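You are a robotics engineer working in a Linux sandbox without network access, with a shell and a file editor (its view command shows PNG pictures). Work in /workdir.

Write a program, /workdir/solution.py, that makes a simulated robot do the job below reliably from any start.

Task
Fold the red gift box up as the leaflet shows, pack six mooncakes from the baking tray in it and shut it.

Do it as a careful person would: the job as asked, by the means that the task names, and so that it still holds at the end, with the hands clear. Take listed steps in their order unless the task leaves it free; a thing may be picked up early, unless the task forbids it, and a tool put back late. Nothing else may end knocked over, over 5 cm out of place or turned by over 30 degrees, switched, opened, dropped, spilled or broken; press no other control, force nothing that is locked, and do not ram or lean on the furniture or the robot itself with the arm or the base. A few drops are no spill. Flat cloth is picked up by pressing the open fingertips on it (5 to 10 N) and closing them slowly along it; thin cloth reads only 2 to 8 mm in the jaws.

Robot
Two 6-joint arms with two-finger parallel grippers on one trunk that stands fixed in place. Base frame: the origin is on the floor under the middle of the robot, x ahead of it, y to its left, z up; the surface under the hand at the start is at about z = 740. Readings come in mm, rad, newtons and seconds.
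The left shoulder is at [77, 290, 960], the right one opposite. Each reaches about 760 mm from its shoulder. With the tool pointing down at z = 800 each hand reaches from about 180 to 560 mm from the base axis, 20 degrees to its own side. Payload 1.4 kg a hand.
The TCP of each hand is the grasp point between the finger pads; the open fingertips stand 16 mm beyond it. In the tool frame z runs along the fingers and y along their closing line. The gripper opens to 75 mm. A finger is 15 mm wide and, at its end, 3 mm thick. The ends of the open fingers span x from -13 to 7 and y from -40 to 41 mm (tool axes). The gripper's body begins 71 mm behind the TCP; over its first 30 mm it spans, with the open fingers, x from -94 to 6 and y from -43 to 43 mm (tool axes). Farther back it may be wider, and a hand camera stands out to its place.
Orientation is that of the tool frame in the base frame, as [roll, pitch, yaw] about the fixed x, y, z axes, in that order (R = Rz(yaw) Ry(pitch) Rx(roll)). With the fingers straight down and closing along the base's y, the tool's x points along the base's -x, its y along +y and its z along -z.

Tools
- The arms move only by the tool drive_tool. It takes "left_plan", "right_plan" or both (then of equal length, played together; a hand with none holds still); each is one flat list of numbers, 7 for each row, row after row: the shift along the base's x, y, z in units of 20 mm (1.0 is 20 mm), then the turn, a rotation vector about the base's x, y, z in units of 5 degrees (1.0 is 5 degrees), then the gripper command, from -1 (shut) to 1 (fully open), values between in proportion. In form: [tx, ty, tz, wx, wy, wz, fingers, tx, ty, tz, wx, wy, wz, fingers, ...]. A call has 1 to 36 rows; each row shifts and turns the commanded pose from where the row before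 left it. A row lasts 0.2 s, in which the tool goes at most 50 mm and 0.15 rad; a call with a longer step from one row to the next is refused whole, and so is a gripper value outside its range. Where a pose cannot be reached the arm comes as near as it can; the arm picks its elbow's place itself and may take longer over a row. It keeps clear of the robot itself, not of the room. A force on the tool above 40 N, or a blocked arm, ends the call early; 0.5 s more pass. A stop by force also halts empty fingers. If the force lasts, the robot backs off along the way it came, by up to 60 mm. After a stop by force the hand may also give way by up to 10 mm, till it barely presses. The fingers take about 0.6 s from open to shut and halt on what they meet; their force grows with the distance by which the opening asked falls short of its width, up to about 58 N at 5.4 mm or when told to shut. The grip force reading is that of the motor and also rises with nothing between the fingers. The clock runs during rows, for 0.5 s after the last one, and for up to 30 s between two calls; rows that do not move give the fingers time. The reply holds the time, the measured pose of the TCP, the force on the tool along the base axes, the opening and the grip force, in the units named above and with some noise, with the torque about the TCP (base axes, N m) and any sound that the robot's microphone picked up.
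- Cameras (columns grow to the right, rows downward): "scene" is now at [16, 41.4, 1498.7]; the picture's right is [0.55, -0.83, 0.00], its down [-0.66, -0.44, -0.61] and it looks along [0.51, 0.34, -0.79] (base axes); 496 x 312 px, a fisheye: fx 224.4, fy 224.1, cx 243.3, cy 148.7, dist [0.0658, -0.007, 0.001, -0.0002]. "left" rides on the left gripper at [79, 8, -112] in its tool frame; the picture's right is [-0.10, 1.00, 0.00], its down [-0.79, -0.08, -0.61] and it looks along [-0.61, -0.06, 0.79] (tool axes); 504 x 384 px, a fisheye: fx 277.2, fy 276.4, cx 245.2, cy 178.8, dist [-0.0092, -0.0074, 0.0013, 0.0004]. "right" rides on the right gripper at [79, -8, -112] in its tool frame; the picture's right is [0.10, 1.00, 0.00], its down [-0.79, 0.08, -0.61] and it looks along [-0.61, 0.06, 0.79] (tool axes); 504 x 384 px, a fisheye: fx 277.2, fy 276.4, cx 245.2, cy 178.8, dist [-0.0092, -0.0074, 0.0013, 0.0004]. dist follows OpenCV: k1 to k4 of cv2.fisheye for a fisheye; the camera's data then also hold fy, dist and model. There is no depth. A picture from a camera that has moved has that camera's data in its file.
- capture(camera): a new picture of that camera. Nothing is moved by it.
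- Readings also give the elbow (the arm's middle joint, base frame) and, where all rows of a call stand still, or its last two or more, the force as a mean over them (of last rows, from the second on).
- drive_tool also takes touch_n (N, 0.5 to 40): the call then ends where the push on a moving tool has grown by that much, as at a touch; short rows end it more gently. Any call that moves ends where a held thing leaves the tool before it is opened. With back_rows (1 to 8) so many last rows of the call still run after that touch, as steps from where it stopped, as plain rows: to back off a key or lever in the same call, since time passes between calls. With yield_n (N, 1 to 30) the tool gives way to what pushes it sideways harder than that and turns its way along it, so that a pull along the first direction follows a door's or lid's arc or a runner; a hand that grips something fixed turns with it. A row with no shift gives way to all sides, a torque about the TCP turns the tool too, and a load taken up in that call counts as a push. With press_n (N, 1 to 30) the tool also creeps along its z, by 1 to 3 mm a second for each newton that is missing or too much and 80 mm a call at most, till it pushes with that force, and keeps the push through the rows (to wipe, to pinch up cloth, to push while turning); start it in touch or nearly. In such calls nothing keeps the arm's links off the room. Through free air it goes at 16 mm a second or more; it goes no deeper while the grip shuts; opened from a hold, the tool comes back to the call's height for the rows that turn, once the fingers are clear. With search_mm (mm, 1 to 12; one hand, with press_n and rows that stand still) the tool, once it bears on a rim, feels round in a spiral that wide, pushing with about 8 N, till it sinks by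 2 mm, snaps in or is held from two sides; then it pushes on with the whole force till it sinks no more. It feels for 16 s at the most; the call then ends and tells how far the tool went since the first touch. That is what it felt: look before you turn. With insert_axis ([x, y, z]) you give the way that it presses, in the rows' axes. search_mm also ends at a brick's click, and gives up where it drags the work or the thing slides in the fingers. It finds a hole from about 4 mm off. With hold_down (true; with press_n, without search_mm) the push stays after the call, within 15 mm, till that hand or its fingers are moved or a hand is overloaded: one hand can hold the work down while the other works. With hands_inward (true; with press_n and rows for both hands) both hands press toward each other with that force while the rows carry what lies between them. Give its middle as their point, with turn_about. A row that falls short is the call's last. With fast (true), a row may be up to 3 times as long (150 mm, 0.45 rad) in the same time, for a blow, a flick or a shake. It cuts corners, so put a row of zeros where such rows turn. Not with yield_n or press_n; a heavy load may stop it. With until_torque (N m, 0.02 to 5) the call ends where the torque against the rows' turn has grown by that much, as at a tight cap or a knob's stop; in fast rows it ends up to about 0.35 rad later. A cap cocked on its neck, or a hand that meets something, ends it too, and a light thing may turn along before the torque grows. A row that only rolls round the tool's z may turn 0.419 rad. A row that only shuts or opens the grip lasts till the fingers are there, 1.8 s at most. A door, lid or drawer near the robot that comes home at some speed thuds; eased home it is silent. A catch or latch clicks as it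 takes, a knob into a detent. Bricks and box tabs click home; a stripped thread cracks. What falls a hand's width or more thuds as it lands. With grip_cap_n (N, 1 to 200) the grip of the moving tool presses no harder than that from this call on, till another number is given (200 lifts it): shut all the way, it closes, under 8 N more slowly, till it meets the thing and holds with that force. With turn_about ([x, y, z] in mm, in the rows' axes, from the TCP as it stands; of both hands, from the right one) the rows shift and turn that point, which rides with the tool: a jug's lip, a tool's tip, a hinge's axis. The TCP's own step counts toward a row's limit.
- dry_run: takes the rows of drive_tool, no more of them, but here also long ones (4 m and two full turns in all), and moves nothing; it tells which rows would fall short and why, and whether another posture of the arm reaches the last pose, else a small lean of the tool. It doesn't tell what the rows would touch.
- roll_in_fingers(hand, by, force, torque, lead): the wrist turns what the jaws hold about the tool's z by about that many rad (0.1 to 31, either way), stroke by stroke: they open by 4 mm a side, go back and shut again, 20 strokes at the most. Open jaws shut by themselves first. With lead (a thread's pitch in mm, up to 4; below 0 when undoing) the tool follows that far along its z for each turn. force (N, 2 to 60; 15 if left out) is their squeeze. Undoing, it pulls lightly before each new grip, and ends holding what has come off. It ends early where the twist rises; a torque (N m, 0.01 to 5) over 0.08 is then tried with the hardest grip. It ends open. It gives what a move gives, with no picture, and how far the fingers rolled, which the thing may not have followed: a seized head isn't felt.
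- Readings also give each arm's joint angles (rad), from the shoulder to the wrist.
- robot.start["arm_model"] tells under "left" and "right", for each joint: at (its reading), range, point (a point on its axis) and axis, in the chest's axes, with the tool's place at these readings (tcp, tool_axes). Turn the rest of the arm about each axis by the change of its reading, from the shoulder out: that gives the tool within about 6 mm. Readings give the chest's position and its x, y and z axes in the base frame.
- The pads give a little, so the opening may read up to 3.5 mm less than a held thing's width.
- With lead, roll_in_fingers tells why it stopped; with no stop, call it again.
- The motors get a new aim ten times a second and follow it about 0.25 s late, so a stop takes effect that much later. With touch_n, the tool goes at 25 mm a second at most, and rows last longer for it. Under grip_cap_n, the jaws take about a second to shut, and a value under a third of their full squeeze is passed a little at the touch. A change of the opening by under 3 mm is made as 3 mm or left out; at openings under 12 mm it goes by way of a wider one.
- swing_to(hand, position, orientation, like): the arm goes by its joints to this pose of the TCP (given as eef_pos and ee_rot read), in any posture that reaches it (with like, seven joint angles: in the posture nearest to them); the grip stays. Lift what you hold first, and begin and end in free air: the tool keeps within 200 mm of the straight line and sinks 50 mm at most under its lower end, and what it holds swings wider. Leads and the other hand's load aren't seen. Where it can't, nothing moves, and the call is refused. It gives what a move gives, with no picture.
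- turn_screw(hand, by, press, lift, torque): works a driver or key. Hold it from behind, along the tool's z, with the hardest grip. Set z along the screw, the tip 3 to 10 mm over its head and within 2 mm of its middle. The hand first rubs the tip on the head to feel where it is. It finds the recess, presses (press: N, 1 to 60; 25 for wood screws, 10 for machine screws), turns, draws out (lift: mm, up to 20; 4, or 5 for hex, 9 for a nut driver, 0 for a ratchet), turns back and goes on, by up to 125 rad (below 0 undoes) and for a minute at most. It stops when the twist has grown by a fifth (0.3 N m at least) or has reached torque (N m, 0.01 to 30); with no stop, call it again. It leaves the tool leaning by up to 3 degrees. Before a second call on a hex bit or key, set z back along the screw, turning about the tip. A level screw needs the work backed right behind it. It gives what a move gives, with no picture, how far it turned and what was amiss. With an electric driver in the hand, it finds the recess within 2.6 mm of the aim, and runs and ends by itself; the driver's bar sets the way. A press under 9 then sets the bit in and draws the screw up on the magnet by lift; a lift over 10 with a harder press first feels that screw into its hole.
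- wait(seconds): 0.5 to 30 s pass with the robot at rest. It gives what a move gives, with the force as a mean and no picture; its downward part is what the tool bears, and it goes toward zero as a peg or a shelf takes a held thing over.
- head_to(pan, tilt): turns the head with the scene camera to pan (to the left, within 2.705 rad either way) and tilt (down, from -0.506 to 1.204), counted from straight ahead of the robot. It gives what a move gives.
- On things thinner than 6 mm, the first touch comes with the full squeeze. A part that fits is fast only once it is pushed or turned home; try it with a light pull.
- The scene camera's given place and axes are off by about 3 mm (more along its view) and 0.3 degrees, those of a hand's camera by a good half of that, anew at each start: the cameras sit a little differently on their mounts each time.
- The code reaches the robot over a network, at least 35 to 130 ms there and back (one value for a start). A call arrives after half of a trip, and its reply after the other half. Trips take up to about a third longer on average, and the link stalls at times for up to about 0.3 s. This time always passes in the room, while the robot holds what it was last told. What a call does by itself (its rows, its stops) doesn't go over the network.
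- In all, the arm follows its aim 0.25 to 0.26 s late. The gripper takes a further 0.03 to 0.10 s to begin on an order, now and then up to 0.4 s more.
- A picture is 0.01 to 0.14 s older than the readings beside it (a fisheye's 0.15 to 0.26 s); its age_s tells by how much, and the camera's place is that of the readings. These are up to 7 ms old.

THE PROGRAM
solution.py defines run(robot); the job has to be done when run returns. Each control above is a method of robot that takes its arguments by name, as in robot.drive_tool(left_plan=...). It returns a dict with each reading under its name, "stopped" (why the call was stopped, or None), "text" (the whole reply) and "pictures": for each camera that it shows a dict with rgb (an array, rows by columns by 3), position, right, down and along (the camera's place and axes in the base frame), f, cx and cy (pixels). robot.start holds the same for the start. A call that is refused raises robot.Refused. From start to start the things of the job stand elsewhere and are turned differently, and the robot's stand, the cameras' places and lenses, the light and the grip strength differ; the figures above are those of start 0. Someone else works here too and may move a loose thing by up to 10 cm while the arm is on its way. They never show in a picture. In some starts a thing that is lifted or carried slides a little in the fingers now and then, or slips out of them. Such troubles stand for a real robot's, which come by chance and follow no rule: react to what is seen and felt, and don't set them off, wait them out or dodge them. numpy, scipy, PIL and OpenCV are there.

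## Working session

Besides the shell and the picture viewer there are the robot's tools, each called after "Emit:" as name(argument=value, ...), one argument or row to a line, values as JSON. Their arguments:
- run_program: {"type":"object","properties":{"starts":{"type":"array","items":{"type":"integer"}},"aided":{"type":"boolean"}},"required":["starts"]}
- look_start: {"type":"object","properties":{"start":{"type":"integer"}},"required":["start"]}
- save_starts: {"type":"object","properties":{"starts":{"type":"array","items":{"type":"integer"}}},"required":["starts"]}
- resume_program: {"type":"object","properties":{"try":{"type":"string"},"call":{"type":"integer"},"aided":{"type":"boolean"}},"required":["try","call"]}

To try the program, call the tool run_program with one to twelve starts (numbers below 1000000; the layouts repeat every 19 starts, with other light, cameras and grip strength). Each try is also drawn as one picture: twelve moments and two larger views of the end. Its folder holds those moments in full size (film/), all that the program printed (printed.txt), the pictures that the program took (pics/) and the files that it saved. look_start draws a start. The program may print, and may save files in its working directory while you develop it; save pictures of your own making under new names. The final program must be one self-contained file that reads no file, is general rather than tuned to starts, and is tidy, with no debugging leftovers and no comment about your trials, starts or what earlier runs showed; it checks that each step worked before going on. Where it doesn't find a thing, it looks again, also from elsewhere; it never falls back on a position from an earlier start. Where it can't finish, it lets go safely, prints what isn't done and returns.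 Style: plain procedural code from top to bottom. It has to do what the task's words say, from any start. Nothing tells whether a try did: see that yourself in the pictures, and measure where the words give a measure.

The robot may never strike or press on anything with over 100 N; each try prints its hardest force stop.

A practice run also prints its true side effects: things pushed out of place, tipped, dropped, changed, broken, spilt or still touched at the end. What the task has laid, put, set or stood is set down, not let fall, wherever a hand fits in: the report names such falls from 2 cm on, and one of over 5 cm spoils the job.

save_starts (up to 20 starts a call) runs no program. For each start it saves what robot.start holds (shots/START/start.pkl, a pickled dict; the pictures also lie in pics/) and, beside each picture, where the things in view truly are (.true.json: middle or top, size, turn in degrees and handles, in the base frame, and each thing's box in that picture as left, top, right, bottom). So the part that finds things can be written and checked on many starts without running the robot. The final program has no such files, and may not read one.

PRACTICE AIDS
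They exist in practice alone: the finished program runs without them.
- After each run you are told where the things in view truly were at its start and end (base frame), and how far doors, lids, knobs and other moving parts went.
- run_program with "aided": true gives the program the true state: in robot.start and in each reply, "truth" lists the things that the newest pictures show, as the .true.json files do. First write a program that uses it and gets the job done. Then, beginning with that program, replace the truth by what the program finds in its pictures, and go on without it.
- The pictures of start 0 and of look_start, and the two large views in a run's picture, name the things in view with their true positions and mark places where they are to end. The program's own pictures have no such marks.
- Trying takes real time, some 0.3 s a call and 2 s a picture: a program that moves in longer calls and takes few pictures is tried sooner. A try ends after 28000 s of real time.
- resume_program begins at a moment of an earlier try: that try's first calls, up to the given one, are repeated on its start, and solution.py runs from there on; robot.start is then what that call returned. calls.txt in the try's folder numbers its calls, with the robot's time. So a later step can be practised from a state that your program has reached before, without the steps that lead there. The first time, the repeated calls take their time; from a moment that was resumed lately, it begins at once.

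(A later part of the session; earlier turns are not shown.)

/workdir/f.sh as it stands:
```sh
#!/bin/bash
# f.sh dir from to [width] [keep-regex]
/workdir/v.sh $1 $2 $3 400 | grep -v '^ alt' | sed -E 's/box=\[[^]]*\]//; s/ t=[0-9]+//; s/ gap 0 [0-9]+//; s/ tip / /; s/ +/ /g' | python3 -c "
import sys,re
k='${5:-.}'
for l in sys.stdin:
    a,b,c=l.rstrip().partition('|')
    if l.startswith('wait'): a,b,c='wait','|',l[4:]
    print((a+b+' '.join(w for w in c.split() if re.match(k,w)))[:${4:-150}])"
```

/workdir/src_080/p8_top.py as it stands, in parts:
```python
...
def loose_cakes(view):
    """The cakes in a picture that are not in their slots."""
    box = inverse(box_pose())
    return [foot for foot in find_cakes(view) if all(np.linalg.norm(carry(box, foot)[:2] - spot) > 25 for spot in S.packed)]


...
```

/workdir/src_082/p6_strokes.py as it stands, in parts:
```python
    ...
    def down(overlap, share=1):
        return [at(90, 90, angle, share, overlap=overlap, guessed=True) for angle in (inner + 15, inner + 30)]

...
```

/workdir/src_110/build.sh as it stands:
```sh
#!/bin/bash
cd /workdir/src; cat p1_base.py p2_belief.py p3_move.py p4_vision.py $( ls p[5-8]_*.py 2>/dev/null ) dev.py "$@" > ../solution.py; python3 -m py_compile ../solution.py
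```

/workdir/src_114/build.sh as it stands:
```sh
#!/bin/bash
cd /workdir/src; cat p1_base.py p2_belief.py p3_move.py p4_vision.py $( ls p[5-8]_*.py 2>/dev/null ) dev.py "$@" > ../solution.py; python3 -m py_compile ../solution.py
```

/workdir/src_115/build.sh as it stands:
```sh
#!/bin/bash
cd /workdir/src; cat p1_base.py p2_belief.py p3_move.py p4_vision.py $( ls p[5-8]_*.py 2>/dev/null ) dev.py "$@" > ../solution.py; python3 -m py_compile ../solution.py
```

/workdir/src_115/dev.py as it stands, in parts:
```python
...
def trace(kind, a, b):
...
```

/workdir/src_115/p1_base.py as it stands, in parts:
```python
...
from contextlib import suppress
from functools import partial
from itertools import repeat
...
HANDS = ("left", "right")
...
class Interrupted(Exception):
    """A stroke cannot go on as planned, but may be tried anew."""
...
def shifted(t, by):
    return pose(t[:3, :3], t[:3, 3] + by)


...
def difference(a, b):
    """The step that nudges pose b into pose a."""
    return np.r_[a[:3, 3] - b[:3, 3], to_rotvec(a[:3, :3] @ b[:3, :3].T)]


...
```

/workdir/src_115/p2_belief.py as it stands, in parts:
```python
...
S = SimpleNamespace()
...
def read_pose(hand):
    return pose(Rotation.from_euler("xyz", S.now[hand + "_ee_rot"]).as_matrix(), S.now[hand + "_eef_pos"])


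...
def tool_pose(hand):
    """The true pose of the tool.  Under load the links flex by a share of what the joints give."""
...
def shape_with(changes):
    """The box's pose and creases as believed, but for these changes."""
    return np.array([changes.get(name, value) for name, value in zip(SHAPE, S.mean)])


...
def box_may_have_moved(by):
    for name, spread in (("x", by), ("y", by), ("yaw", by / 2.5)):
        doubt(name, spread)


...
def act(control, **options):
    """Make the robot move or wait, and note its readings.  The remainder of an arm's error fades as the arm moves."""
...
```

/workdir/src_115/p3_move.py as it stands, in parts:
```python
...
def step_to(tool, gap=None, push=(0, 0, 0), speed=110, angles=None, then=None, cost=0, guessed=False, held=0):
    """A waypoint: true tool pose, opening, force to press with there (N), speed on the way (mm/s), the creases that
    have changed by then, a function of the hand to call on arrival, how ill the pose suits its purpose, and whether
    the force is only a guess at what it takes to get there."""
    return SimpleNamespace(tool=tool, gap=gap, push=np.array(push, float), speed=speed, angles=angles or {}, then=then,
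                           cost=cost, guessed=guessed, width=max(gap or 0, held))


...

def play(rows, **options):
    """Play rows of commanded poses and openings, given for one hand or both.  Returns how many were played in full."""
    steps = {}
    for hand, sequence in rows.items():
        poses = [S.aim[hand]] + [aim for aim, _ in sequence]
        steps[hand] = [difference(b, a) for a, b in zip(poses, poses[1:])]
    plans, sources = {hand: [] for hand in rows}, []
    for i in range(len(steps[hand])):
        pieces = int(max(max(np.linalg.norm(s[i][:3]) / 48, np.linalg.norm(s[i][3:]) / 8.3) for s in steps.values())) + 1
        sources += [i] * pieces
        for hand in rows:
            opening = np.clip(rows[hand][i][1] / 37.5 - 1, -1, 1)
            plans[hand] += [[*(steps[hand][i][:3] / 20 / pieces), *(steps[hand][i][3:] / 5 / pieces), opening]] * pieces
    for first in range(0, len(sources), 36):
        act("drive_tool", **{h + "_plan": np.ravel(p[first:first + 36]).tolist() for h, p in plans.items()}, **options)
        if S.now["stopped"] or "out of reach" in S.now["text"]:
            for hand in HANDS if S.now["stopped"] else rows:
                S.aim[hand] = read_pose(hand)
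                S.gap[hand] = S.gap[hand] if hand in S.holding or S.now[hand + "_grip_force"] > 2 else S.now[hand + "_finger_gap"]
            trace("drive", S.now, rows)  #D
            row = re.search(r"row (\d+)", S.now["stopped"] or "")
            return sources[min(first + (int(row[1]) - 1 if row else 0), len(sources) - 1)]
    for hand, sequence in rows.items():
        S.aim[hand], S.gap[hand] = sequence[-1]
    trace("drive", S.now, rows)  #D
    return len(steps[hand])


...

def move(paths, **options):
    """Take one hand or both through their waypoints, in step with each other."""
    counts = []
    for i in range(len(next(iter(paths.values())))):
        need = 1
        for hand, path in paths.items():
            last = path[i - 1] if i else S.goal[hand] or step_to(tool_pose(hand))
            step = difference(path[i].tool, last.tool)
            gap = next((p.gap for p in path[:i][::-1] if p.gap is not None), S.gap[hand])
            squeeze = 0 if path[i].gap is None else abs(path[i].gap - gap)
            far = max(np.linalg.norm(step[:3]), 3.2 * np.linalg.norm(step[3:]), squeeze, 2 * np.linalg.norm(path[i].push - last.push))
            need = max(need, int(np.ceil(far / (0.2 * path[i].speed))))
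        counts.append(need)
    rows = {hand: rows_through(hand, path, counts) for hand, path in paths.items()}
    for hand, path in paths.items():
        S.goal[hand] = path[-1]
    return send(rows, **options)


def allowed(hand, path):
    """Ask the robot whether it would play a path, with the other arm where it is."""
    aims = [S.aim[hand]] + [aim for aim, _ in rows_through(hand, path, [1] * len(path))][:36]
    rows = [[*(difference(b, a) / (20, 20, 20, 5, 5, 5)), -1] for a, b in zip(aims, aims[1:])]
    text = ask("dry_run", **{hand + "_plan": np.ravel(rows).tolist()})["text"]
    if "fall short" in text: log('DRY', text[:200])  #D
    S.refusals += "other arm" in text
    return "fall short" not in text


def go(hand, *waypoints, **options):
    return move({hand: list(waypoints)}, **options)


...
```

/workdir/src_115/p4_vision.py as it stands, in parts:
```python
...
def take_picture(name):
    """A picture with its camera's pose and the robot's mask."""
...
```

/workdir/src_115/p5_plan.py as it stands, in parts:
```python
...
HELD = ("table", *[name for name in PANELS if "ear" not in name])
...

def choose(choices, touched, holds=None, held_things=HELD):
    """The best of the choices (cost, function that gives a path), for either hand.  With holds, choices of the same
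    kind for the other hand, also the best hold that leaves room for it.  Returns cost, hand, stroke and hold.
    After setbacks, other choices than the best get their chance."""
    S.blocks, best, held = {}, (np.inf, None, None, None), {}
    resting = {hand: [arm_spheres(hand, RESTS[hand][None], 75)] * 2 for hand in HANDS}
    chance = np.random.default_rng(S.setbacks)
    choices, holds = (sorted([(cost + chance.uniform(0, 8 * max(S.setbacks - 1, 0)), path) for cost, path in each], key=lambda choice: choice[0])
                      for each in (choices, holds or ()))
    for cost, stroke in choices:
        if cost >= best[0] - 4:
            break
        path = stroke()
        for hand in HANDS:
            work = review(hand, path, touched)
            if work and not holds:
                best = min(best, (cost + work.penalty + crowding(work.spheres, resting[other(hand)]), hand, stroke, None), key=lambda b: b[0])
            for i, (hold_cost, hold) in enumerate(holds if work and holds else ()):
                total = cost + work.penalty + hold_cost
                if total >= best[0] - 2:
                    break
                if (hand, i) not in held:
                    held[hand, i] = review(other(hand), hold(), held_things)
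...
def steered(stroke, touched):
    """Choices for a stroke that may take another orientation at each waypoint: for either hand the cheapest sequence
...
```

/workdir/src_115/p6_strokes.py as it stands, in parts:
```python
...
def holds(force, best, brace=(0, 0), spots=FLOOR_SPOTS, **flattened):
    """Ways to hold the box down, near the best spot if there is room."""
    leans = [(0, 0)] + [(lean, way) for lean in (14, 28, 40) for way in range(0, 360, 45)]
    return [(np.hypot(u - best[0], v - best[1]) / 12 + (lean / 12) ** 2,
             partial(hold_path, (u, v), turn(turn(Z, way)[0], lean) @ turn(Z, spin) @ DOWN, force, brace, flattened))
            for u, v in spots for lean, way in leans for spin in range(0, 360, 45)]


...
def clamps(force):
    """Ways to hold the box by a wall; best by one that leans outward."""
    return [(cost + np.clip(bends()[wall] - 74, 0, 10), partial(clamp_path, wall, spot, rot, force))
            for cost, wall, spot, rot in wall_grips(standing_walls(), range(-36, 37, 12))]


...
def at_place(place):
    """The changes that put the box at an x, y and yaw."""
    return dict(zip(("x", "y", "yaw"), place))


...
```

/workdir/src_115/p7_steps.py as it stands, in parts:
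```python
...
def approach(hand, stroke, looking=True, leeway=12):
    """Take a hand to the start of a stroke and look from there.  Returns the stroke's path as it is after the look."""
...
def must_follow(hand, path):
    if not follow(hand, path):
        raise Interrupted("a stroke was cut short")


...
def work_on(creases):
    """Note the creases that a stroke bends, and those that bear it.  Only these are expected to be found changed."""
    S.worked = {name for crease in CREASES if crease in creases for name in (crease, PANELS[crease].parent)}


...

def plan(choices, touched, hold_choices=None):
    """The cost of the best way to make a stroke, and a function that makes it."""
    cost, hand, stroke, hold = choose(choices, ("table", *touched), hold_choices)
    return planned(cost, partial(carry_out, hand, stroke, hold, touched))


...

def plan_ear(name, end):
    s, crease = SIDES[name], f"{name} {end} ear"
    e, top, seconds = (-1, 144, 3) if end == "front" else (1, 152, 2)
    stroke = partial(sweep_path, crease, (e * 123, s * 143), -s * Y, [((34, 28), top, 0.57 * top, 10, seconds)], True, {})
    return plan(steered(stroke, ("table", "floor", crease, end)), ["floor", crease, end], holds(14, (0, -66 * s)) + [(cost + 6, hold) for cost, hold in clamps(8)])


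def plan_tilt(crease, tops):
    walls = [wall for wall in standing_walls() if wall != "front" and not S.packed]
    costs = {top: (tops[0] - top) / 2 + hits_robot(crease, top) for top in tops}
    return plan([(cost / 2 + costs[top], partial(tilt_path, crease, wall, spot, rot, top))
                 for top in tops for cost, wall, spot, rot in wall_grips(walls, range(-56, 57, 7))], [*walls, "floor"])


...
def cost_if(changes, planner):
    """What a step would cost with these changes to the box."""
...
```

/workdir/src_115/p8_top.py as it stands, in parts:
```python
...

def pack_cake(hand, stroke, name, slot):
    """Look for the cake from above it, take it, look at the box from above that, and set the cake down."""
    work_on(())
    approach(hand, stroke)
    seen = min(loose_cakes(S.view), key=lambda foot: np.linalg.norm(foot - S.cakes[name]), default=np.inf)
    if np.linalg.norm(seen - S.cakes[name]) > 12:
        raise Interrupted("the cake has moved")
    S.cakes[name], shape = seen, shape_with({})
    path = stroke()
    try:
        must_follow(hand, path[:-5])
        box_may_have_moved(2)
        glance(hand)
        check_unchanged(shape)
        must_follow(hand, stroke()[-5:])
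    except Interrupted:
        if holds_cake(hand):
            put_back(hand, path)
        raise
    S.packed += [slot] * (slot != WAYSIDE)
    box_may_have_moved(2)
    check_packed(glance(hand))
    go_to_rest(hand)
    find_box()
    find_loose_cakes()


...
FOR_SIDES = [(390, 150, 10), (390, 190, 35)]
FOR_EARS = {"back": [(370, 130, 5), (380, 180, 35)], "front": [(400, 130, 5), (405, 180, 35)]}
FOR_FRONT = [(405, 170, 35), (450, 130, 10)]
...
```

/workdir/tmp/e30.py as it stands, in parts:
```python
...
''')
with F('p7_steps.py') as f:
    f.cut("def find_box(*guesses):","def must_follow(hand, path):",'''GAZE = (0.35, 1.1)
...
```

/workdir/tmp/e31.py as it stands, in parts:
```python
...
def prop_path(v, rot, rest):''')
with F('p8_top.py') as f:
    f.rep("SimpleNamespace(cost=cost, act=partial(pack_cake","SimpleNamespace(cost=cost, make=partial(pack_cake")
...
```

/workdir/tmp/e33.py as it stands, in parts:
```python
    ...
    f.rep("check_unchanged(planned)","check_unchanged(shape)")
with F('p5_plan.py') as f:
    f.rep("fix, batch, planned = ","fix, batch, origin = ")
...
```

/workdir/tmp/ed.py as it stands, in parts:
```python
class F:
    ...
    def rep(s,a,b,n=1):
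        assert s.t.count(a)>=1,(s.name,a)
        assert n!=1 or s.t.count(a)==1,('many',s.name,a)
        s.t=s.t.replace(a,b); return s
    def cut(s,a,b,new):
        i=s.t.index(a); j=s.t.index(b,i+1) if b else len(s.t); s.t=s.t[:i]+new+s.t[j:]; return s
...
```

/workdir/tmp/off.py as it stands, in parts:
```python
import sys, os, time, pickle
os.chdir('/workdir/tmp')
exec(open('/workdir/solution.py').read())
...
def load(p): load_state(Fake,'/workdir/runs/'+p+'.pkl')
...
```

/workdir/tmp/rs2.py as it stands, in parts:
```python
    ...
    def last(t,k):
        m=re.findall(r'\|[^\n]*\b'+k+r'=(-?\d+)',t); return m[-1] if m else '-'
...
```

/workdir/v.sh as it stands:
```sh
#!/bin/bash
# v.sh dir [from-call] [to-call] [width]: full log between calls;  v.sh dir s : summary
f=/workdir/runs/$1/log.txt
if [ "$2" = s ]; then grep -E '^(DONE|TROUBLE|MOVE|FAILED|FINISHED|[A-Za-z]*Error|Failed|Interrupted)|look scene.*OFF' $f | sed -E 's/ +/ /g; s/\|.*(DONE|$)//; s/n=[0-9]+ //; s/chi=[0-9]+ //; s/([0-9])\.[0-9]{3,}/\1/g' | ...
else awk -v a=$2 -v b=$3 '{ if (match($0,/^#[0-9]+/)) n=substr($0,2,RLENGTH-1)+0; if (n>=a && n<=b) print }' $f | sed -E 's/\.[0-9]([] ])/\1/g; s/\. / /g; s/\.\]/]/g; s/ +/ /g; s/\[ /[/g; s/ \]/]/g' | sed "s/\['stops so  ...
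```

```bash
cd /workdir; for i in 97 98 104; do ./s.sh 115_start$i | grep "frbei" | cut -c1-150; done; for i in $(seq 95 106); do awk '/===== folding the right back ear/{p=1;next} /=====/{p=0} p&&/^PLAN sweep|^PLAN .* sweep|TROUBLE/' runs/115_start$i/log.txt | sed -E 's/PLAN +0 sweep //; s/\(123, -143\)//; s/TROUBLE.*/X/' | tr '\n' ' ' | cut -c1-420; echo; done
```

```text
#159 frbei !swcs@180 un | rbe=4 
#188 frbei !swcs@210 un |  
#218 frbei !swcs@240 un | rbe=12 
#248 frbei | rs=85 rbe=87 
#160 frbei !swcs@180 un | rbe=2 
#188 frbei !swcs@207 un |  
#215 frbei !swcs@235 un | rbe=10 
#243 frbei | rs=81 rbe=90 
#201 frbei !swcs@224 un | rbe=2 
#232 frbei !swcs@251 un | rbe=6 
#259 frbei !swcs@280 un un | rbe=18 
#291 frbei | rs=71 rbe=82 
l  z[ 0.3  0.  -0.9]x[-0.9  0.3 -0.3] hold ((-42, 66),) z[ 0.5  0.5 -0.8]x[-0.7  0.7  0. ] X r  z[ 0.2  0.5 -0.9]x[-0.5  0.8  0.3] hold ((0, 66),) z[ 0.  -0.2 -1. ]x[-1. -0. -0.] 

l  z[ 0.  -0.3 -0.9]x[-1. -0. -0.] hold ((-42, -66),) z[ 0.3  0.3 -0.9]x[ 0.1 -0.9 -0.3] 

l  z[ 0.3  0.  -0.9]x[-0.5 -0.9 -0.2] hold ((0, -66),) z[ 0.6  0.  -0.8]x[-0. -1. -0.] X l  z[ 0.3  0.  -0.9]x[-0.7 -0.6 -0.3] hold ((0, -66),) z[ 0.6  0.  -0.8]x[-0. -1. -0.] X l  z[ 0.  -0.2 -1. ]x[ 0.8  0.6 -0.1] hold ((-42, -66),) z[ 0.3  0.3 -0.9]x[ 0.1 -0.9 -0.3] X l  z[ 0.  -0.2 -1. ]x[ 0.8  0.6 -0.1] hold ((-42, 0),) z[ 0.2  0.  -1. ]x[0. 1. 0.] 

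l  z[ 0.3  0.  -0.9]x[-0.7 -0.6 -0.3] hold ((-42, 0),) z[ 0.3  0.3 -0.9]x[ 0.1 -0.9 -0.3] X l  z[-0.2 -0.5 -0.9]x[-1.   0.   0.2] hold ((-42, 0),) z[ 0.3  0.3 -0.9]x[ 0.1 -0.9 -0.3] X l  z[ 0.  -0.2 -1. ]x[ 0.5  0.9 -0.2] hold ((-42, -66),) z[ 0.3  0.3 -0.9]x[ 0.1 -0.9 -0.3] X l  z[-0.2 -0.1 -1. ]x[ 0.8  0.6 -0.2] hold ((-42, 0),) z[ 0.2  0.  -1. ]x[0. 1. 0.] 

r  z[-0.   0.3 -0.9]x[-0.5  0.8  0.3] hold ((0, 66),) z[ 0.2 -0.2 -1. ]x[-1.  -0.  -0.2] 

r  z[ 0.   0.3 -0.9]x[-0.2  0.9  0.3] hold ((0, 66),) z[ 0.2 -0.2 -1. ]x[-1.  -0.  -0.2] 

r  z[ 0.3  0.2 -0.9]x[-0.9 -0.3 -0.3] hold ((0, 66),) z[ 0.2 -0.2 -1. ]x[-1.  -0.  -0.2] 

l  z[ 0.  -0.3 -0.9]x[-1.  0. -0.] hold ((-42, -66),) z[ 0.3  0.3 -0.9]x[ 0.1 -0.9 -0.3] X l  z[-0.2 -0.3 -0.9]x[-0.2  0.9 -0.3] hold ((-42, 0),) z[ 0.5  0.5 -0.8]x[ 0.7 -0.7 -0. ] 

l  z[ 0.  -0.2 -1. ]x[-1. -0. -0.] hold ((-42, 0),) z[ 0.2  0.  -1. ]x[0. 1. 0.] X l  z[-0.2 -0.5 -0.9]x[-1.   0.   0.2] hold ((-42, 0),) z[ 0.2  0.  -1. ]x[0. 1. 0.] 

l  z[ 0.5  0.1 -0.9]x[-0.7 -0.6 -0.4] hold ((-42, -66),) z[ 0.5  0.  -0.9]x[-0. -1. -0.] X l  z[ 0.5  0.1 -0.9]x[-0.8 -0.3 -0.5] hold ((-42, 0),) z[ 0.3  0.3 -0.9]x[ 0.1 -0.9 -0.3] X l  z[-0.2 -0.3 -0.9]x[ 0.5  0.8 -0.3] hold ((-42, -66),) z[ 0.3  0.3 -0.9]x[ 0.1 -0.9 -0.3] X l  z[-0.2 -0.3 -0.9]x[ 0.1  0.9 -0.3] hold ((-42, -66),) z[ 0.  0. -1.]x[ 0.7 -0.7  0. ] 

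l  z[ 0.  -0.3 -0.9]x[-1.  0. -0.] hold ((-42, 66),) z[ 0.5  0.5 -0.8]x[-0.9  0.1 -0.5] X l  z[-0.2 -0.5 -0.9]x[-1.   0.   0.2] hold ((-42, 0),) z[ 0.3  0.3 -0.9]x[ 0.1 -0.9 -0.3] 

l  z[ 0.5  0.1 -0.9]x[-0.4 -0.9 -0.3] hold ((-42, -66),) z[ 0.5  0.  -0.9]x[-0. -1. -0.] X l  z[ 0.6  0.3 -0.8]x[-0.6 -0.5 -0.6] hold ((-42, 66),) z[ 0.3  0.3 -0.9]x[-0.7  0.7  0. ] 
```

```bash
cd /workdir; ./f.sh 115_start97 166 182 170 'r[bs]' | grep -v look;  ./f.sh 115_start104 208 226 170 'r[bs]' | grep -v look; echo; ./f.sh 115_start96 130 175 170 'r[bs]' | grep -v look | awk '/=====.*right back/{p=1} p' | head -24
```

```text
#166 r [-0 -63 7] e [-0 3 4] [] F [-4 -1 17] |rs=92 rbe=-32
#167 l [99 -160 89] e [2 -2 -1] [] F [-5 5 0] |rs=92 rbe=-32
#170 l [96 -160 9] e [-0 -2 -1] [-32] F [-2 2 0] |rs=92 rbe=-32
#171 l [113 -134 9] e [2 -0 -0] [-32] F [-5 7 1] |rbe=-21 rs=92
#172 l [118 -120 7] e [-0 0 -2] [-14] F [-6 5 1] |rbe=-11 rs=92
#173 l [120 -99 7] e [-3 1 -3] [5] F [1 -2 0] |rbe=6 rs=92
#174 l [122 -92 8] e [-1 -2 -3] [23] F [-7 4 1] |rbe=12 rs=98
#175 l [119 -95 19] e [-3 -19 3] [42] F [-6 0 1] |rbe=12 rs=100
#176 l [121 -90 19] e [-7 -20 5] [42] F [-7 0 1] |rbe=12 rs=105
#177 l [121 -90 19] e [-9 -19 8] [42] F [-9 1 3] |rbe=12 rs=106
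#178 l [123 -89 22] e [6 -28 13] [60] F [8 -7 2] |rbe=13 rs=112
#179 l [123 -89 22] e [9 -29 16] [60] F [10 -8 1] |rbe=13 rs=113
#180 l [123 -88 22] e [10 -29 16] [60] F [7 -7 5] |rbe=13 rs=113
TROUBLE a stroke was cut short
#181 l [118 -79 81] e [-2 -5 -9] [] F [1 -0 -0] |rs=93 rbe=4
#182 l [-88 258 243] e [-1 -5 -0] [] F [3 1 1] gap 74 0 |rs=93 rbe=4
RECALL left [-0 -5 -0]
#208 r [-42 -65 6] e [-0 0 3] [] F [0 -0 16] |rs=88 rbe=-15
#209 l [112 -151 91] e [0 -1 3] [] F [-2 3 0] |rs=88 rbe=-15
#212 l [110 -147 9] e [-2 -0 1] [-15] F [-1 -0 2] |rbe=-15 rs=88
#213 l [120 -123 11] e [2 2 3] [-15] F [-0 0 0] |rbe=-8 rs=88
#214 l [120 -104 10] e [-2 0 1] [2] F [-4 6 0] |rbe=3 rs=88
#215 l [123 -97 13] e [-2 -0 4] [19] F [1 -2 -0] |rbe=12 rs=94
#216 l [121 -90 15] e [-3 -12 5] [35] F [-6 1 0] |rbe=13 rs=100
#217 l [123 -88 15] e [-5 -13 6] [35] F [-8 1 1] |rbe=14 rs=100
#218 l [126 -87 15] e [-5 -14 8] [35] F [2 -5 1] |rbe=14 rs=100
#219 l [125 -76 14] e [5 -14 6] [52] F [7 -5 -0] |rbe=15 rs=105
#220 l [125 -76 14] e [9 -14 5] [52] F [7 -6 -0] |rbe=15 rs=105
#221 l [124 -75 13] e [9 -11 4] [52] F [-5 1 0] |rbe=17 rs=105
#222 l [123 -69 16] e [23 -14 5] [69] F [12 -6 -2] |rbe=18 rs=106
#223 l [123 -66 16] e [24 -13 5] [69] F [7 -3 -1] |rbe=19 rs=106
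#224 l [122 -66 15] e [24 -12 4] [69] F [5 -3 0] |rbe=19 rs=106
TROUBLE a stroke was cut short
#225 l [123 -61 82] e [-2 -2 -2] [] F [-0 -0 -2] |rs=88 rbe=2
#226 l [-58 275 246] e [-1 -0 2] [] F [1 -0 0] gap 74 0 |rs=88 rbe=2

===== folding the right back ear in
 place [380 180 35] 5 25.0
PLAN 0 sweep l (123, -143) z[0 -0 -0]x[-1 -0 -0] hold ((-42, -66),) z[0 0 -0]x[0 -0 -0]
#162 r [-41 -61 102] e [1 -0 0] [] F [-2 -3 0] |rs=89 rbe=-18
#165 r [-40 -60 9] e [2 -0 4] [] F [-0 -0 18] |rs=89 rbe=-18
#166 l [117 -153 96] e [5 1 1] [] F [-4 3 -1] |rs=89 rbe=-18
#169 l [118 -146 10] e [1 1 1] [-18] F [-2 1 1] |rbe=-18 rs=89
#170 l [118 -117 5] e [0 7 -3] [-18] F [4 -2 -0] |rbe=-11 rs=89
#171 l [119 -106 3] e [-3 2 -5] [-1] F [5 -6 -1] |rbe=-4 rs=94
#172 l [126 -87 14] e [2 3 1] [16] F [-6 6 0] |rbe=18 rs=90
#173 l [124 -89 7] e [3 2 -2] [16] F [5 -3 1] |rbe=18 rs=90
#174 l [118 -85 15] e [3 -6 2] [33] F [-0 0 0] |rbe=22 rs=92
#175 l [118 -82 13] e [1 -3 2] [33] F [-6 3 0] |rbe=26 rs=94
```

```bash
cd /workdir; cat > tmp/t4.py <<'EOF'
import glob,re,numpy as np
from collections import Counter,defaultdict
R=defaultdict(list)
for f in sorted(glob.glob('/workdir/runs/1[01]*_start*/log.txt')):
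    t=open(f).read()
    for ear in ('right back','left back'):
        for k,part in enumerate(re.findall(r'===== folding the %s ear in\n(.*?)(?======|\Z)'%ear,t,re.S)):
            m=re.search(r'PLAN +0 sweep (\w) .*?z\[(.*?)\]x\[(.*?)\]',part)
            if not m: continue
            z=[float(x) for x in m[2].split()]; x=[float(v) for v in m[3].split()]
            s=ear[0]+'s'; a=re.search(r'\b%s=(-?\d+)'%s,part[m.end():]); e=re.search(r'\b%sbe=(-?\d+)'%ear[0],part[m.end():])
            R[ear,m[1],k>0].append(('TROUBLE' not in part,z,x,int(a[1]) if a else 0,int(e[1]) if e else 0))
for k,v in sorted(R.items()):
    print(k,sum(a[0] for a in v),'/',len(v))
for h in 'lr':
  v=R['right back',h,False]+R['right back',h,True]
  for name,f in (('side',lambda a:a[3]//3*3),('zv',lambda a:round(a[1][1]*5)/5),('zu',lambda a:round(a[1][0]*4)/4)):
    c=defaultdict(list)
    for a in v: c[f(a)].append(a[0])
    print(h,name,*[f'{k}:{sum(b)}/{len(b)}' for k,b in sorted(c.items())])
v=R['left back','l',False]+R['left back','r',False]
c=defaultdict(list)
for a in v: c[a[3]//3*3].append(a[0])
print('left side',*[f'{k}:{sum(b)}/{len(b)}' for k,b in sorted(c.items())])
EOF
python3 tmp/t4.py
```

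```text
('left back', 'l', False) 36 / 36
('right back', 'l', False) 8 / 26
('right back', 'l', True) 17 / 31
('right back', 'r', False) 10 / 10
('right back', 'r', True) 2 / 2
l side 81:2/2 84:9/14 87:12/36 90:1/2 93:1/3
l zv -0.4:15/30 -0.2:2/7 0.0:7/18 0.2:0/1 0.4:1/1
l zu -0.25:15/22 0.0:6/19 0.25:2/9 0.5:2/7
r side 75:1/1 81:1/1 84:1/1 87:9/9
r zv 0.2:4/4 0.4:7/7 0.6:1/1
r zu 0.0:8/8 0.25:3/3 0.5:1/1
left side 81:1/1 84:7/7 87:7/7 90:18/18 93:3/3
```

```bash
cd /workdir/src; cat > /tmp/e2.py <<'EOF'
import sys; sys.path.insert(0,'/workdir/tmp')
from ed import F
with F('p5_plan.py') as f:
    f.rep('''def choose(choices, touched, holds=None, held_things=HELD):
    """The best of the choices (cost, function that gives a path), for either hand.  With holds, choices of the same
    kind for the other hand, also the best hold that leaves room for it.  Returns cost, hand, stroke and hold.
''','''def choose(choices, touched, holds=None, held_things=HELD, hands=HANDS):
    """The best of the choices (cost, function that gives a path), for any of the hands.  With holds, choices of the same
    kind for the other hand, also the best hold that leaves room for it.  Returns cost, hand, stroke and hold.
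''')
    f.rep("""        path = stroke()
        for hand in HANDS:
""","""        path = stroke()
        for hand in hands:
""")
with F('p7_steps.py') as f:
    f.rep('''def plan(choices, touched, hold_choices=None):
    """The cost of the best way to make a stroke, and a function that makes it."""
    cost, hand, stroke, hold = choose(choices, ("table", *touched), hold_choices)
''','''def plan(choices, touched, hold_choices=None, hands=HANDS):
    """The cost of the best way to make a stroke, and a function that makes it."""
    cost, hand, stroke, hold = choose(choices, ("table", *touched), hold_choices, hands=hands)
''')
    f.cut("def plan_ear(name, end):","def plan_tilt",'''def plan_ear(name, end):
    """A back ear is best pushed by the hand of its own side.  The other hand tends to wedge it on the back wall."""
    s, crease = SIDES[name], f"{name} {end} ear"
    e, top, seconds, awkward = (-1, 144, 3, 0) if end == "front" else (1, 152, 2, 40)
    stroke = partial(sweep_path, crease, (e * 123, s * 143), -s * Y, [((34, 28), top, 0.57 * top, 10, seconds)], True, {})
    choices, hold_choices = steered(stroke, ("table", "floor", crease, end)), holds(14, (0, -66 * s)) + [(cost + 6, hold) for cost, hold in clamps(8)]
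    plans = [plan([(cost + awkward * (hand != name), path) for cost, path in choices], ["floor", crease, end], hold_choices, [hand]) for hand in HANDS]
    return min(plans, key=lambda each: each.cost)


''')
EOF
python3 /tmp/e2.py; ./build.sh; cd ..; for i in 95 99 100 101; do awk '/===== folding the right back ear/{p=1} /===== folding the left front/{p=0} p&&/look scene/' runs/115_start$i/log.txt | tail -1 | grep -o "box \[[^]]*\]"; done
cat > tmp/t5.py <<'EOF'
exec(open('/workdir/tmp/off.py').read())
def log(*a): pass
d='115_start97'
call=[l for l in open(f'/workdir/runs/{d}/log.txt') if l.startswith('DONE folding the left back ear')][0].split()[5]
load(f'{d}/state_{call}'); S.setbacks=0; S.things={}; S.cakes={}
for yaw in eval(sys.argv[1]):
  for y in (90,130,170,210):
    print(yaw,y,*[f"{x}:{cost_if(at_place((x,y,yaw)),partial(plan_ear,'right','back')):.0f}" for x in (330,360,390,420)],flush=True)
EOF
export OMP_NUM_THREADS=1; python3 tmp/t5.py "(-10,5)" > tmp/a.txt 2>&1 & python3 tmp/t5.py "(20,35)" > tmp/b.txt 2>&1; wait; cat tmp/a.txt tmp/b.txt
```

```text
box [372.9 132.    5.3]
box [391.2 156.2  -4.8]
box [373.5 132.9   6.2]
box [406.8 150.7  -3.9]
Traceback (most recent call last):
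  File "/workdir/tmp/t5.py", line 5, in <module>
    load(f'{d}/state_{call}'); S.setbacks=0; S.things={}; S.cakes={}
    ~~~~^^^^^^^^^^^^^^^^^^^^^
  File "<string>", line 41, in load
  File "<string>", line 2616, in load_state
FileNotFoundError: [Errno 2] No such file or directory: '/workdir/runs/115_start97/state_ear.pkl'
Traceback (most recent call last):
  File "/workdir/tmp/t5.py", line 5, in <module>
    load(f'{d}/state_{call}'); S.setbacks=0; S.things={}; S.cakes={}
    ~~~~^^^^^^^^^^^^^^^^^^^^^
  File "<string>", line 41, in load
  File "<string>", line 2616, in load_state
FileNotFoundError: [Errno 2] No such file or directory: '/workdir/runs/115_start97/state_ear.pkl'
```

```bash
cd /workdir; sed -i "s/\[0\].split()\[5\]/[0].split('call')[1].split()[0]/" tmp/t5.py; export OMP_NUM_THREADS=1; python3 tmp/t5.py "(-10,5)" > tmp/a.txt 2>&1 & python3 tmp/t5.py "(20,35)" > tmp/b.txt 2>&1; wait; cat tmp/a.txt tmp/b.txt
```

```text
-10 90 330:17 360:20 390:16 420:21
-10 130 330:20 360:17 390:23 420:27
-10 170 330:17 360:21 390:89 420:89
-10 210 330:20 360:inf 390:87 420:87
5 90 330:24 360:36 390:22 420:63
5 130 330:40 360:23 390:38 420:83
5 170 330:23 360:78 390:76 420:87
5 210 330:82 360:88 390:78 420:77
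20 90 330:47 360:69 390:53 420:81
20 130 330:45 360:68 390:70 420:77
20 170 330:76 360:67 390:70 420:75
20 210 330:84 360:75 390:73 420:71
35 90 330:65 360:67 390:68 420:72
35 130 330:65 360:63 390:69 420:69
35 170 330:65 360:63 390:69 420:74
35 210 330:70 360:76 390:68 420:73
```

```bash
cd /workdir/src; sed -n '/^def take_picture/,/^def /p;/^def find_cakes/,/^def note_tray/p' p4_vision.py
```

```text
def take_picture(name):
    """A picture with its camera's pose and the robot's mask."""
    reply = ask("capture", camera=name)
    shot = reply["pictures"][name]
    axes = Rotation.from_matrix(np.transpose([shot["right"], shot["down"], shot["along"]])).as_matrix()
    view = SimpleNamespace(name=name, rgb=np.asarray(shot["rgb"]), given=pose(axes, shot["position"]), dist=shot["dist"],
                           focal=np.array([shot["f"], shot["fy"]]), centre=np.array([shot["cx"], shot["cy"]]))
    if name != "scene":
        view.q, view.read, view.sense = read_joints(name), read_pose(name), S.sense[name].copy()
    view.pose = camera_pose(view, S.mean)
    view.hidden = robot_mask(view)
    trace("picture", reply, view)  #D
    return with_colours(view)


def with_colours(view):
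def find_cakes(view):
    """The points on which mooncakes stand."""
    r, g, b = np.moveaxis(view.smooth, 2, 0)
    hue = (g - b) / (r - b + 1e-3)
    warm = (r - b > 0.4 * r + 4) & (hue > 0.24)
    yellow = cv2.blur((warm & (hue > 0.63)).astype(np.float32), (7, 7)) > 0.5
    orange = np.where(view.hidden, np.nan, warm).astype(np.float32)
    feet = np.mgrid[130:800:5, -450:550:5, TABLE + 3.5:TABLE + 4].reshape(3, -1).T
    feet = feet[at_pixels(orange * ~yellow, project(view, feet + CAKE_HEIGHT * Z)) == 1]
    scores, cakes = cake_scores(view, orange, feet), []
    while len(feet) and scores.max() > 0.4:
        near = feet[scores.argmax()] + np.mgrid[-7:8, -7:8, 0:1].reshape(3, -1).T
        weights = cake_scores(view, orange, near)
        cakes.append(np.average(near, 0, np.maximum(weights - 0.85 * weights.max(), 0)))
        scores[np.linalg.norm(feet - cakes[-1], axis=1) < 42] = 0
    return cakes


def leaflet_place(across, up):
    """A point of the leaflet, which leans back on its foot, in the frame of that foot."""
    return np.array([across, 0.45 * up - 96, 0.89 * up])


DRAWINGS = [(w, h) for w in (-150, -50, 50, 150) for h in (142, 230)] + [(-102, 48), (102, 48)]
INKED = [leaflet_place(w + a, h + b) for w, h in DRAWINGS for a, b in ((-20, -6), (20, 6), (0, 14), (0, -14))]
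PLAIN = ([leaflet_place(w, h) for w in range(-200, 201, 50) for h in (98, 186, 280)]
         + [leaflet_place(w, h) for w in range(-200, 201, 100) for h in (120, 165, 210, 255)]
         + [leaflet_place(w, h) for w in (-185, -20, 20, 185) for h in (25, 65)])


def find_leaflet(views):
    """The pose of the leaflet's foot, found by its ten red drawings, or None."""
    inks = []
    for view in views:
        red = (view.smooth[..., 0] - view.smooth[..., 1]) / (view.smooth[..., 0] + 8)
        box = cv2.dilate(box_silhouette(view, placed_panels(S.mean[BOX], S.mean[BENDS]))[::2, ::2], np.ones((15, 15), np.uint8))
        inks.append(np.where(view.hidden | (box > 0), np.nan, np.clip((red - np.median(red) - 0.08) / 0.1, 0, 1)))

    def best_of(places, yaw):
        score = 0
        for view, ink in zip(views, inks):
            inked, plain = (at_pixels(ink, project(view, points @ turn(Z, yaw).T + places[:, None]), outside=np.nan) for points in (INKED, PLAIN))
            score = score + np.nansum(2 * inked - 1, 1) - np.nansum(plain, 1)
        return score.max(), yaw, tuple(places[score.argmax()])
    anywhere, around = np.mgrid[100:900:14, 300:900:14, TABLE:TABLE + 1].reshape(3, -1).T, np.mgrid[-15:16:3, -15:16:3, 0:1].reshape(3, -1).T
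    rough = sorted(best_of(anywhere, yaw) for yaw in range(-120, -15, 6))[-4:]
    score, yaw, place = max(best_of(place + around, yaw + more) for _, yaw, place in rough for more in (-3, -1, 1, 3))
    log('leaflet', round(score, 2), np.array(place[:2]), yaw)  #D
    return pose(turn(Z, yaw), place) if score > 10 else None


def note_leaflet(foot):
    board = foot @ pose(turn(X, -27), leaflet_place(0, 150)) @ pose(place=10 * Y)
    S.things["leaflet"], S.things["leaflet's foot"] = block(board, (440, 40, 320)), block(foot, (440, 210, 8))


def note_tray(cakes):
```

```bash
cd /workdir/src; cat > /tmp/e3.py <<'EOF'
import sys; sys.path.insert(0,'/workdir/tmp')
from ed import F
with F('p8_top.py') as f:
    f.cut("def pack_cake(hand, stroke, name, slot):","        box_may_have_moved(2)\n        glance",'''def still_there(view, name):
    """Where a picture shows a cake.  Break off if that is not where it was."""
    seen = min(loose_cakes(view), key=lambda foot: np.linalg.norm(foot - S.cakes[name]), default=np.inf)
    log('   cake off by', seen - S.cakes[name])  #D
    if np.linalg.norm(seen - S.cakes[name]) > 12:
        raise Interrupted("the cake has moved")
    return seen


def pack_cake(hand, stroke, name, slot):
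    """Look for the cake from above it and from close by, take it, look at the box from above that, and set the cake down."""
    work_on(())
    approach(hand, stroke)
    S.cakes[name], shape = still_there(S.view, name), shape_with({})
    path = stroke()
    must_follow(hand, path[:2])
    if S.setbacks < 3:
        still_there(take_picture(hand), name)
    try:
        must_follow(hand, path[2:-5])
''')
    f.rep('''FOR_EARS = {"back": [(370, 130, 5), (380, 180, 35)],''','''FOR_EARS = {"back": [(360, 125, 0), (380, 180, 35)],''')
with F('p3_move.py') as f:
    f.cut("def play(rows, **options):","def move(paths",'''UNITS = np.array([20, 20, 20, 5, 5, 5])      # mm and degrees in a row of drive_tool


def shortfall():
    """If the last call ended at a row that was out of reach: that row's number, and the mm that it fell short by."""
    short = re.search(r"out of reach.*?row (\\d+).*?short by ([\\d.]+) mm", S.now["text"])
    return (int(short[1]), float(short[2])) if short and not S.now["stopped"] else (0, 0)


def play(rows, **options):
    """Play rows of commanded poses and openings, given for one hand or both.  Returns how many were played in full."""
    steps = {}
    for hand, sequence in rows.items():
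        poses = [S.aim[hand]] + [aim for aim, _ in sequence]
        steps[hand] = [difference(b, a) for a, b in zip(poses, poses[1:])]
    plans, sources = {hand: [] for hand in rows}, []
    for i in range(len(steps[hand])):
        pieces = int(max(max(np.linalg.norm(s[i][:3]) / 48, np.linalg.norm(s[i][3:]) / 8.3) for s in steps.values())) + 1
        sources += [i] * pieces
        for hand in rows:
            plans[hand] += [[*(steps[hand][i] / UNITS / pieces), np.clip(rows[hand][i][1] / 37.5 - 1, -1, 1)]] * pieces
    for first in range(0, len(sources), 36):
        act("drive_tool", **{h + "_plan": np.ravel(p[first:first + 36]).tolist() for h, p in plans.items()}, **options)
        row, short = shortfall()
        if row:
            for hand in rows:
                *whole, last = np.array(plans[hand])[:first + row, :6] * UNITS
                S.aim[hand] = reduce(nudged, [*whole, last * max(1 - short / (np.linalg.norm(last[:3]) + 0.1), 0)], S.aim[hand])
                S.gap[hand] = rows[hand][sources[first + row - 1]][1]
            trace("drive", S.now, rows)  #D
            return sources[first + row - 1]
        if S.now["stopped"] or "out of reach" in S.now["text"]:
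            for hand in HANDS if S.now["stopped"] else rows:
                S.aim[hand] = read_pose(hand)
                S.gap[hand] = S.gap[hand] if hand in S.holding or S.now[hand + "_grip_force"] > 2 else S.now[hand + "_finger_gap"]
            trace("drive", S.now, rows)  #D
            row = re.search(r"row (\\d+)", S.now["stopped"] or "")
            return sources[min(first + (int(row[1]) - 1 if row else 0), len(sources) - 1)]
    for hand, sequence in rows.items():
        S.aim[hand], S.gap[hand] = sequence[-1]
    trace("drive", S.now, rows)  #D
    return len(steps[hand])


def send(rows, **options):
    """Play rows, and tell whether they ran to their end.  Card that slips off fingers which were not meant to hold it
    ends a call, too; then both hands take up their work again.  So does a hand that only presses a little less than asked."""
    idle = {hand: (S.aim[hand], S.gap[hand]) for hand in HANDS}
    pressing = any(S.goal[hand] and np.linalg.norm(S.goal[hand].push) > 5 for hand in rows)
    for _ in range(8):
        count, played = len(next(iter(rows.values()))), play(rows, **options)
        stop, weaker = S.now["stopped"] or "", pressing and 0 < shortfall()[1] < 15
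        if played + weaker == count:
            return True
        if not weaker and ("left the tool" not in stop or any(f"({hand} hand)" in stop for hand in S.holding)):
            break
        rows, options = {hand: rows.get(hand, [idle[hand]] * count)[min(played + 1, count - 1):] for hand in (rows if weaker else HANDS)}, {}
    S.goal = {hand: None if stop or hand in rows else goal for hand, goal in S.goal.items()}
    return False


''')
    f.rep("difference(b, a) / (20, 20, 20, 5, 5, 5))","difference(b, a) / UNITS)")
with F('p1_base.py') as f:
    f.rep("from functools import partial","from functools import partial, reduce")
EOF
python3 /tmp/e3.py; ./build.sh; grep -n -A4 "^def nudged\|^def difference" p1_base.py; head -24 p1_base.py
```

```text
86:def nudged(t, step):
87-    """Shift a pose by step[:3] and turn it about its own origin by step[3:]."""
88-    return pose(from_rotvec(step[3:]) @ t[:3, :3], t[:3, 3] + step[:3])
89-
90-
91:def difference(a, b):
92-    """The step that nudges pose b into pose a."""
93-    return np.r_[a[:3, 3] - b[:3, 3], to_rotvec(a[:3, :3] @ b[:3, :3].T)]
94-
95-
"""Fold the red gift box, pack six mooncakes from the tray in it and shut it.

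Lengths are in mm.  The box frame has its origin on the table under the middle of the box's
floor, u (x) toward the lid, v (y) to the left and z up.  Poses are 4 x 4 matrices.
"""
import re
from collections import Counter
from contextlib import suppress
from functools import partial, reduce
from itertools import repeat
from types import SimpleNamespace

import cv2
import numpy as np
from scipy.ndimage import gaussian_filter, map_coordinates
from scipy.spatial.distance import cdist
from scipy.spatial.transform import Rotation

HANDS = ("left", "right")
TABLE = 740.0
X, Y, Z = np.eye(3)
CUBE = np.array([(x, y, z) for x in (-1, 1) for y in (-1, 1) for z in (-1, 1)])
```

```bash
cd /workdir/src; cat > /tmp/e4.py <<'EOF'
import sys; sys.path.insert(0,'/workdir/tmp')
from ed import F
with F('p3_move.py') as f:
    f.cut("def shortfall():","def play(",'''def shortfall(hands):
    """If a hand that presses could not be aimed far enough in the last call: the number of that row, and the missing mm."""
    short = re.search(r"out of reach.*?row (\\d+).*?short by ([\\d.]+) mm and 0\\.0", S.now["text"])
    pressing = any(S.goal[hand] and np.linalg.norm(S.goal[hand].push) > 5 for hand in hands)
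    return (int(short[1]), float(short[2])) if short and pressing and not S.now["stopped"] else (0, np.inf)


''')
    f.rep("        row, short = shortfall()\n","        row, short = shortfall(rows)\n")
    f.rep("""    pressing = any(S.goal[hand] and np.linalg.norm(S.goal[hand].push) > 5 for hand in rows)
    for _ in range(8):""","    for _ in range(8):")
    f.rep("pressing and 0 < shortfall()[1] < 15","shortfall(rows)[1] < 15")
EOF
python3 /tmp/e4.py; ./build.sh; sed -n '/^def shortfall/,/^def move/p' p3_move.py; cat > ../tmp/t6.py <<'EOF'
exec(open('/workdir/tmp/off.py').read())
def log(*a): pass
def trace(*a): pass
calls=[]
def act(c,**o):
    calls.append(len(o['left_plan'])//7); S.now=dict(S.now,stopped=None,text='left hand out of reach, approached as far as the arm can: row 3 (row 3: joint 4 at its end (1 is at the shoulder); short by 4.0 mm and 0.0 rad)' if len(calls)==1 else '')
t=tool_pose('left'); a=S.aim['left'].copy()
print(go('left',step_to(shifted(t,60*X),push=(8,0,0),speed=50)),calls,difference(S.aim['left'],a))
EOF
cd ..; python3 tmp/t6.py
```

```text
def shortfall(hands):
    """If a hand that presses could not be aimed far enough in the last call: the number of that row, and the missing mm."""
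    short = re.search(r"out of reach.*?row (\d+).*?short by ([\d.]+) mm and 0\.0", S.now["text"])
    pressing = any(S.goal[hand] and np.linalg.norm(S.goal[hand].push) > 5 for hand in hands)
    return (int(short[1]), float(short[2])) if short and pressing and not S.now["stopped"] else (0, np.inf)


def play(rows, **options):
    """Play rows of commanded poses and openings, given for one hand or both.  Returns how many were played in full."""
    steps = {}
    for hand, sequence in rows.items():
        poses = [S.aim[hand]] + [aim for aim, _ in sequence]
        steps[hand] = [difference(b, a) for a, b in zip(poses, poses[1:])]
    plans, sources = {hand: [] for hand in rows}, []
    for i in range(len(steps[hand])):
        pieces = int(max(max(np.linalg.norm(s[i][:3]) / 48, np.linalg.norm(s[i][3:]) / 8.3) for s in steps.values())) + 1
        sources += [i] * pieces
        for hand in rows:
            plans[hand] += [[*(steps[hand][i] / UNITS / pieces), np.clip(rows[hand][i][1] / 37.5 - 1, -1, 1)]] * pieces
    for first in range(0, len(sources), 36):
        act("drive_tool", **{h + "_plan": np.ravel(p[first:first + 36]).tolist() for h, p in plans.items()}, **options)
        row, short = shortfall(rows)
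        if row:
            for hand in rows:
                *whole, last = np.array(plans[hand])[:first + row, :6] * UNITS
                S.aim[hand] = reduce(nudged, [*whole, last * max(1 - short / (np.linalg.norm(last[:3]) + 0.1), 0)], S.aim[hand])
                S.gap[hand] = rows[hand][sources[first + row - 1]][1]
            trace("drive", S.now, rows)  #D
            return sources[first + row - 1]
        if S.now["stopped"] or "out of reach" in S.now["text"]:
            for hand in HANDS if S.now["stopped"] else rows:
                S.aim[hand] = read_pose(hand)
                S.gap[hand] = S.gap[hand] if hand in S.holding or S.now[hand + "_grip_force"] > 2 else S.now[hand + "_finger_gap"]
            trace("drive", S.now, rows)  #D
            row = re.search(r"row (\d+)", S.now["stopped"] or "")
            return sources[min(first + (int(row[1]) - 1 if row else 0), len(sources) - 1)]
    for hand, sequence in rows.items():
        S.aim[hand], S.gap[hand] = sequence[-1]
    trace("drive", S.now, rows)  #D
    return len(steps[hand])


def send(rows, **options):
    """Play rows, and tell whether they ran to their end.  Card that slips off fingers which were not meant to hold it
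    ends a call, too; then both hands take up their work again.  So does a hand that only presses a little less than asked."""
    idle = {hand: (S.aim[hand], S.gap[hand]) for hand in HANDS}
    for _ in range(8):
        count, played = len(next(iter(rows.values()))), play(rows, **options)
        stop, weaker = S.now["stopped"] or "", shortfall(rows)[1] < 15
        if played + weaker == count:
            return True
        if not weaker and ("left the tool" not in stop or any(f"({hand} hand)" in stop for hand in S.holding)):
            break
        rows, options = {hand: rows.get(hand, [idle[hand]] * count)[min(played + 1, count - 1):] for hand in (rows if weaker else HANDS)}, {}
    S.goal = {hand: None if stop or hand in rows else goal for hand, goal in S.goal.items()}
    return False


def move(paths, **options):
True [6, 3] [118.5  -4.8   3.   -1.6 -13.    1.3]
```

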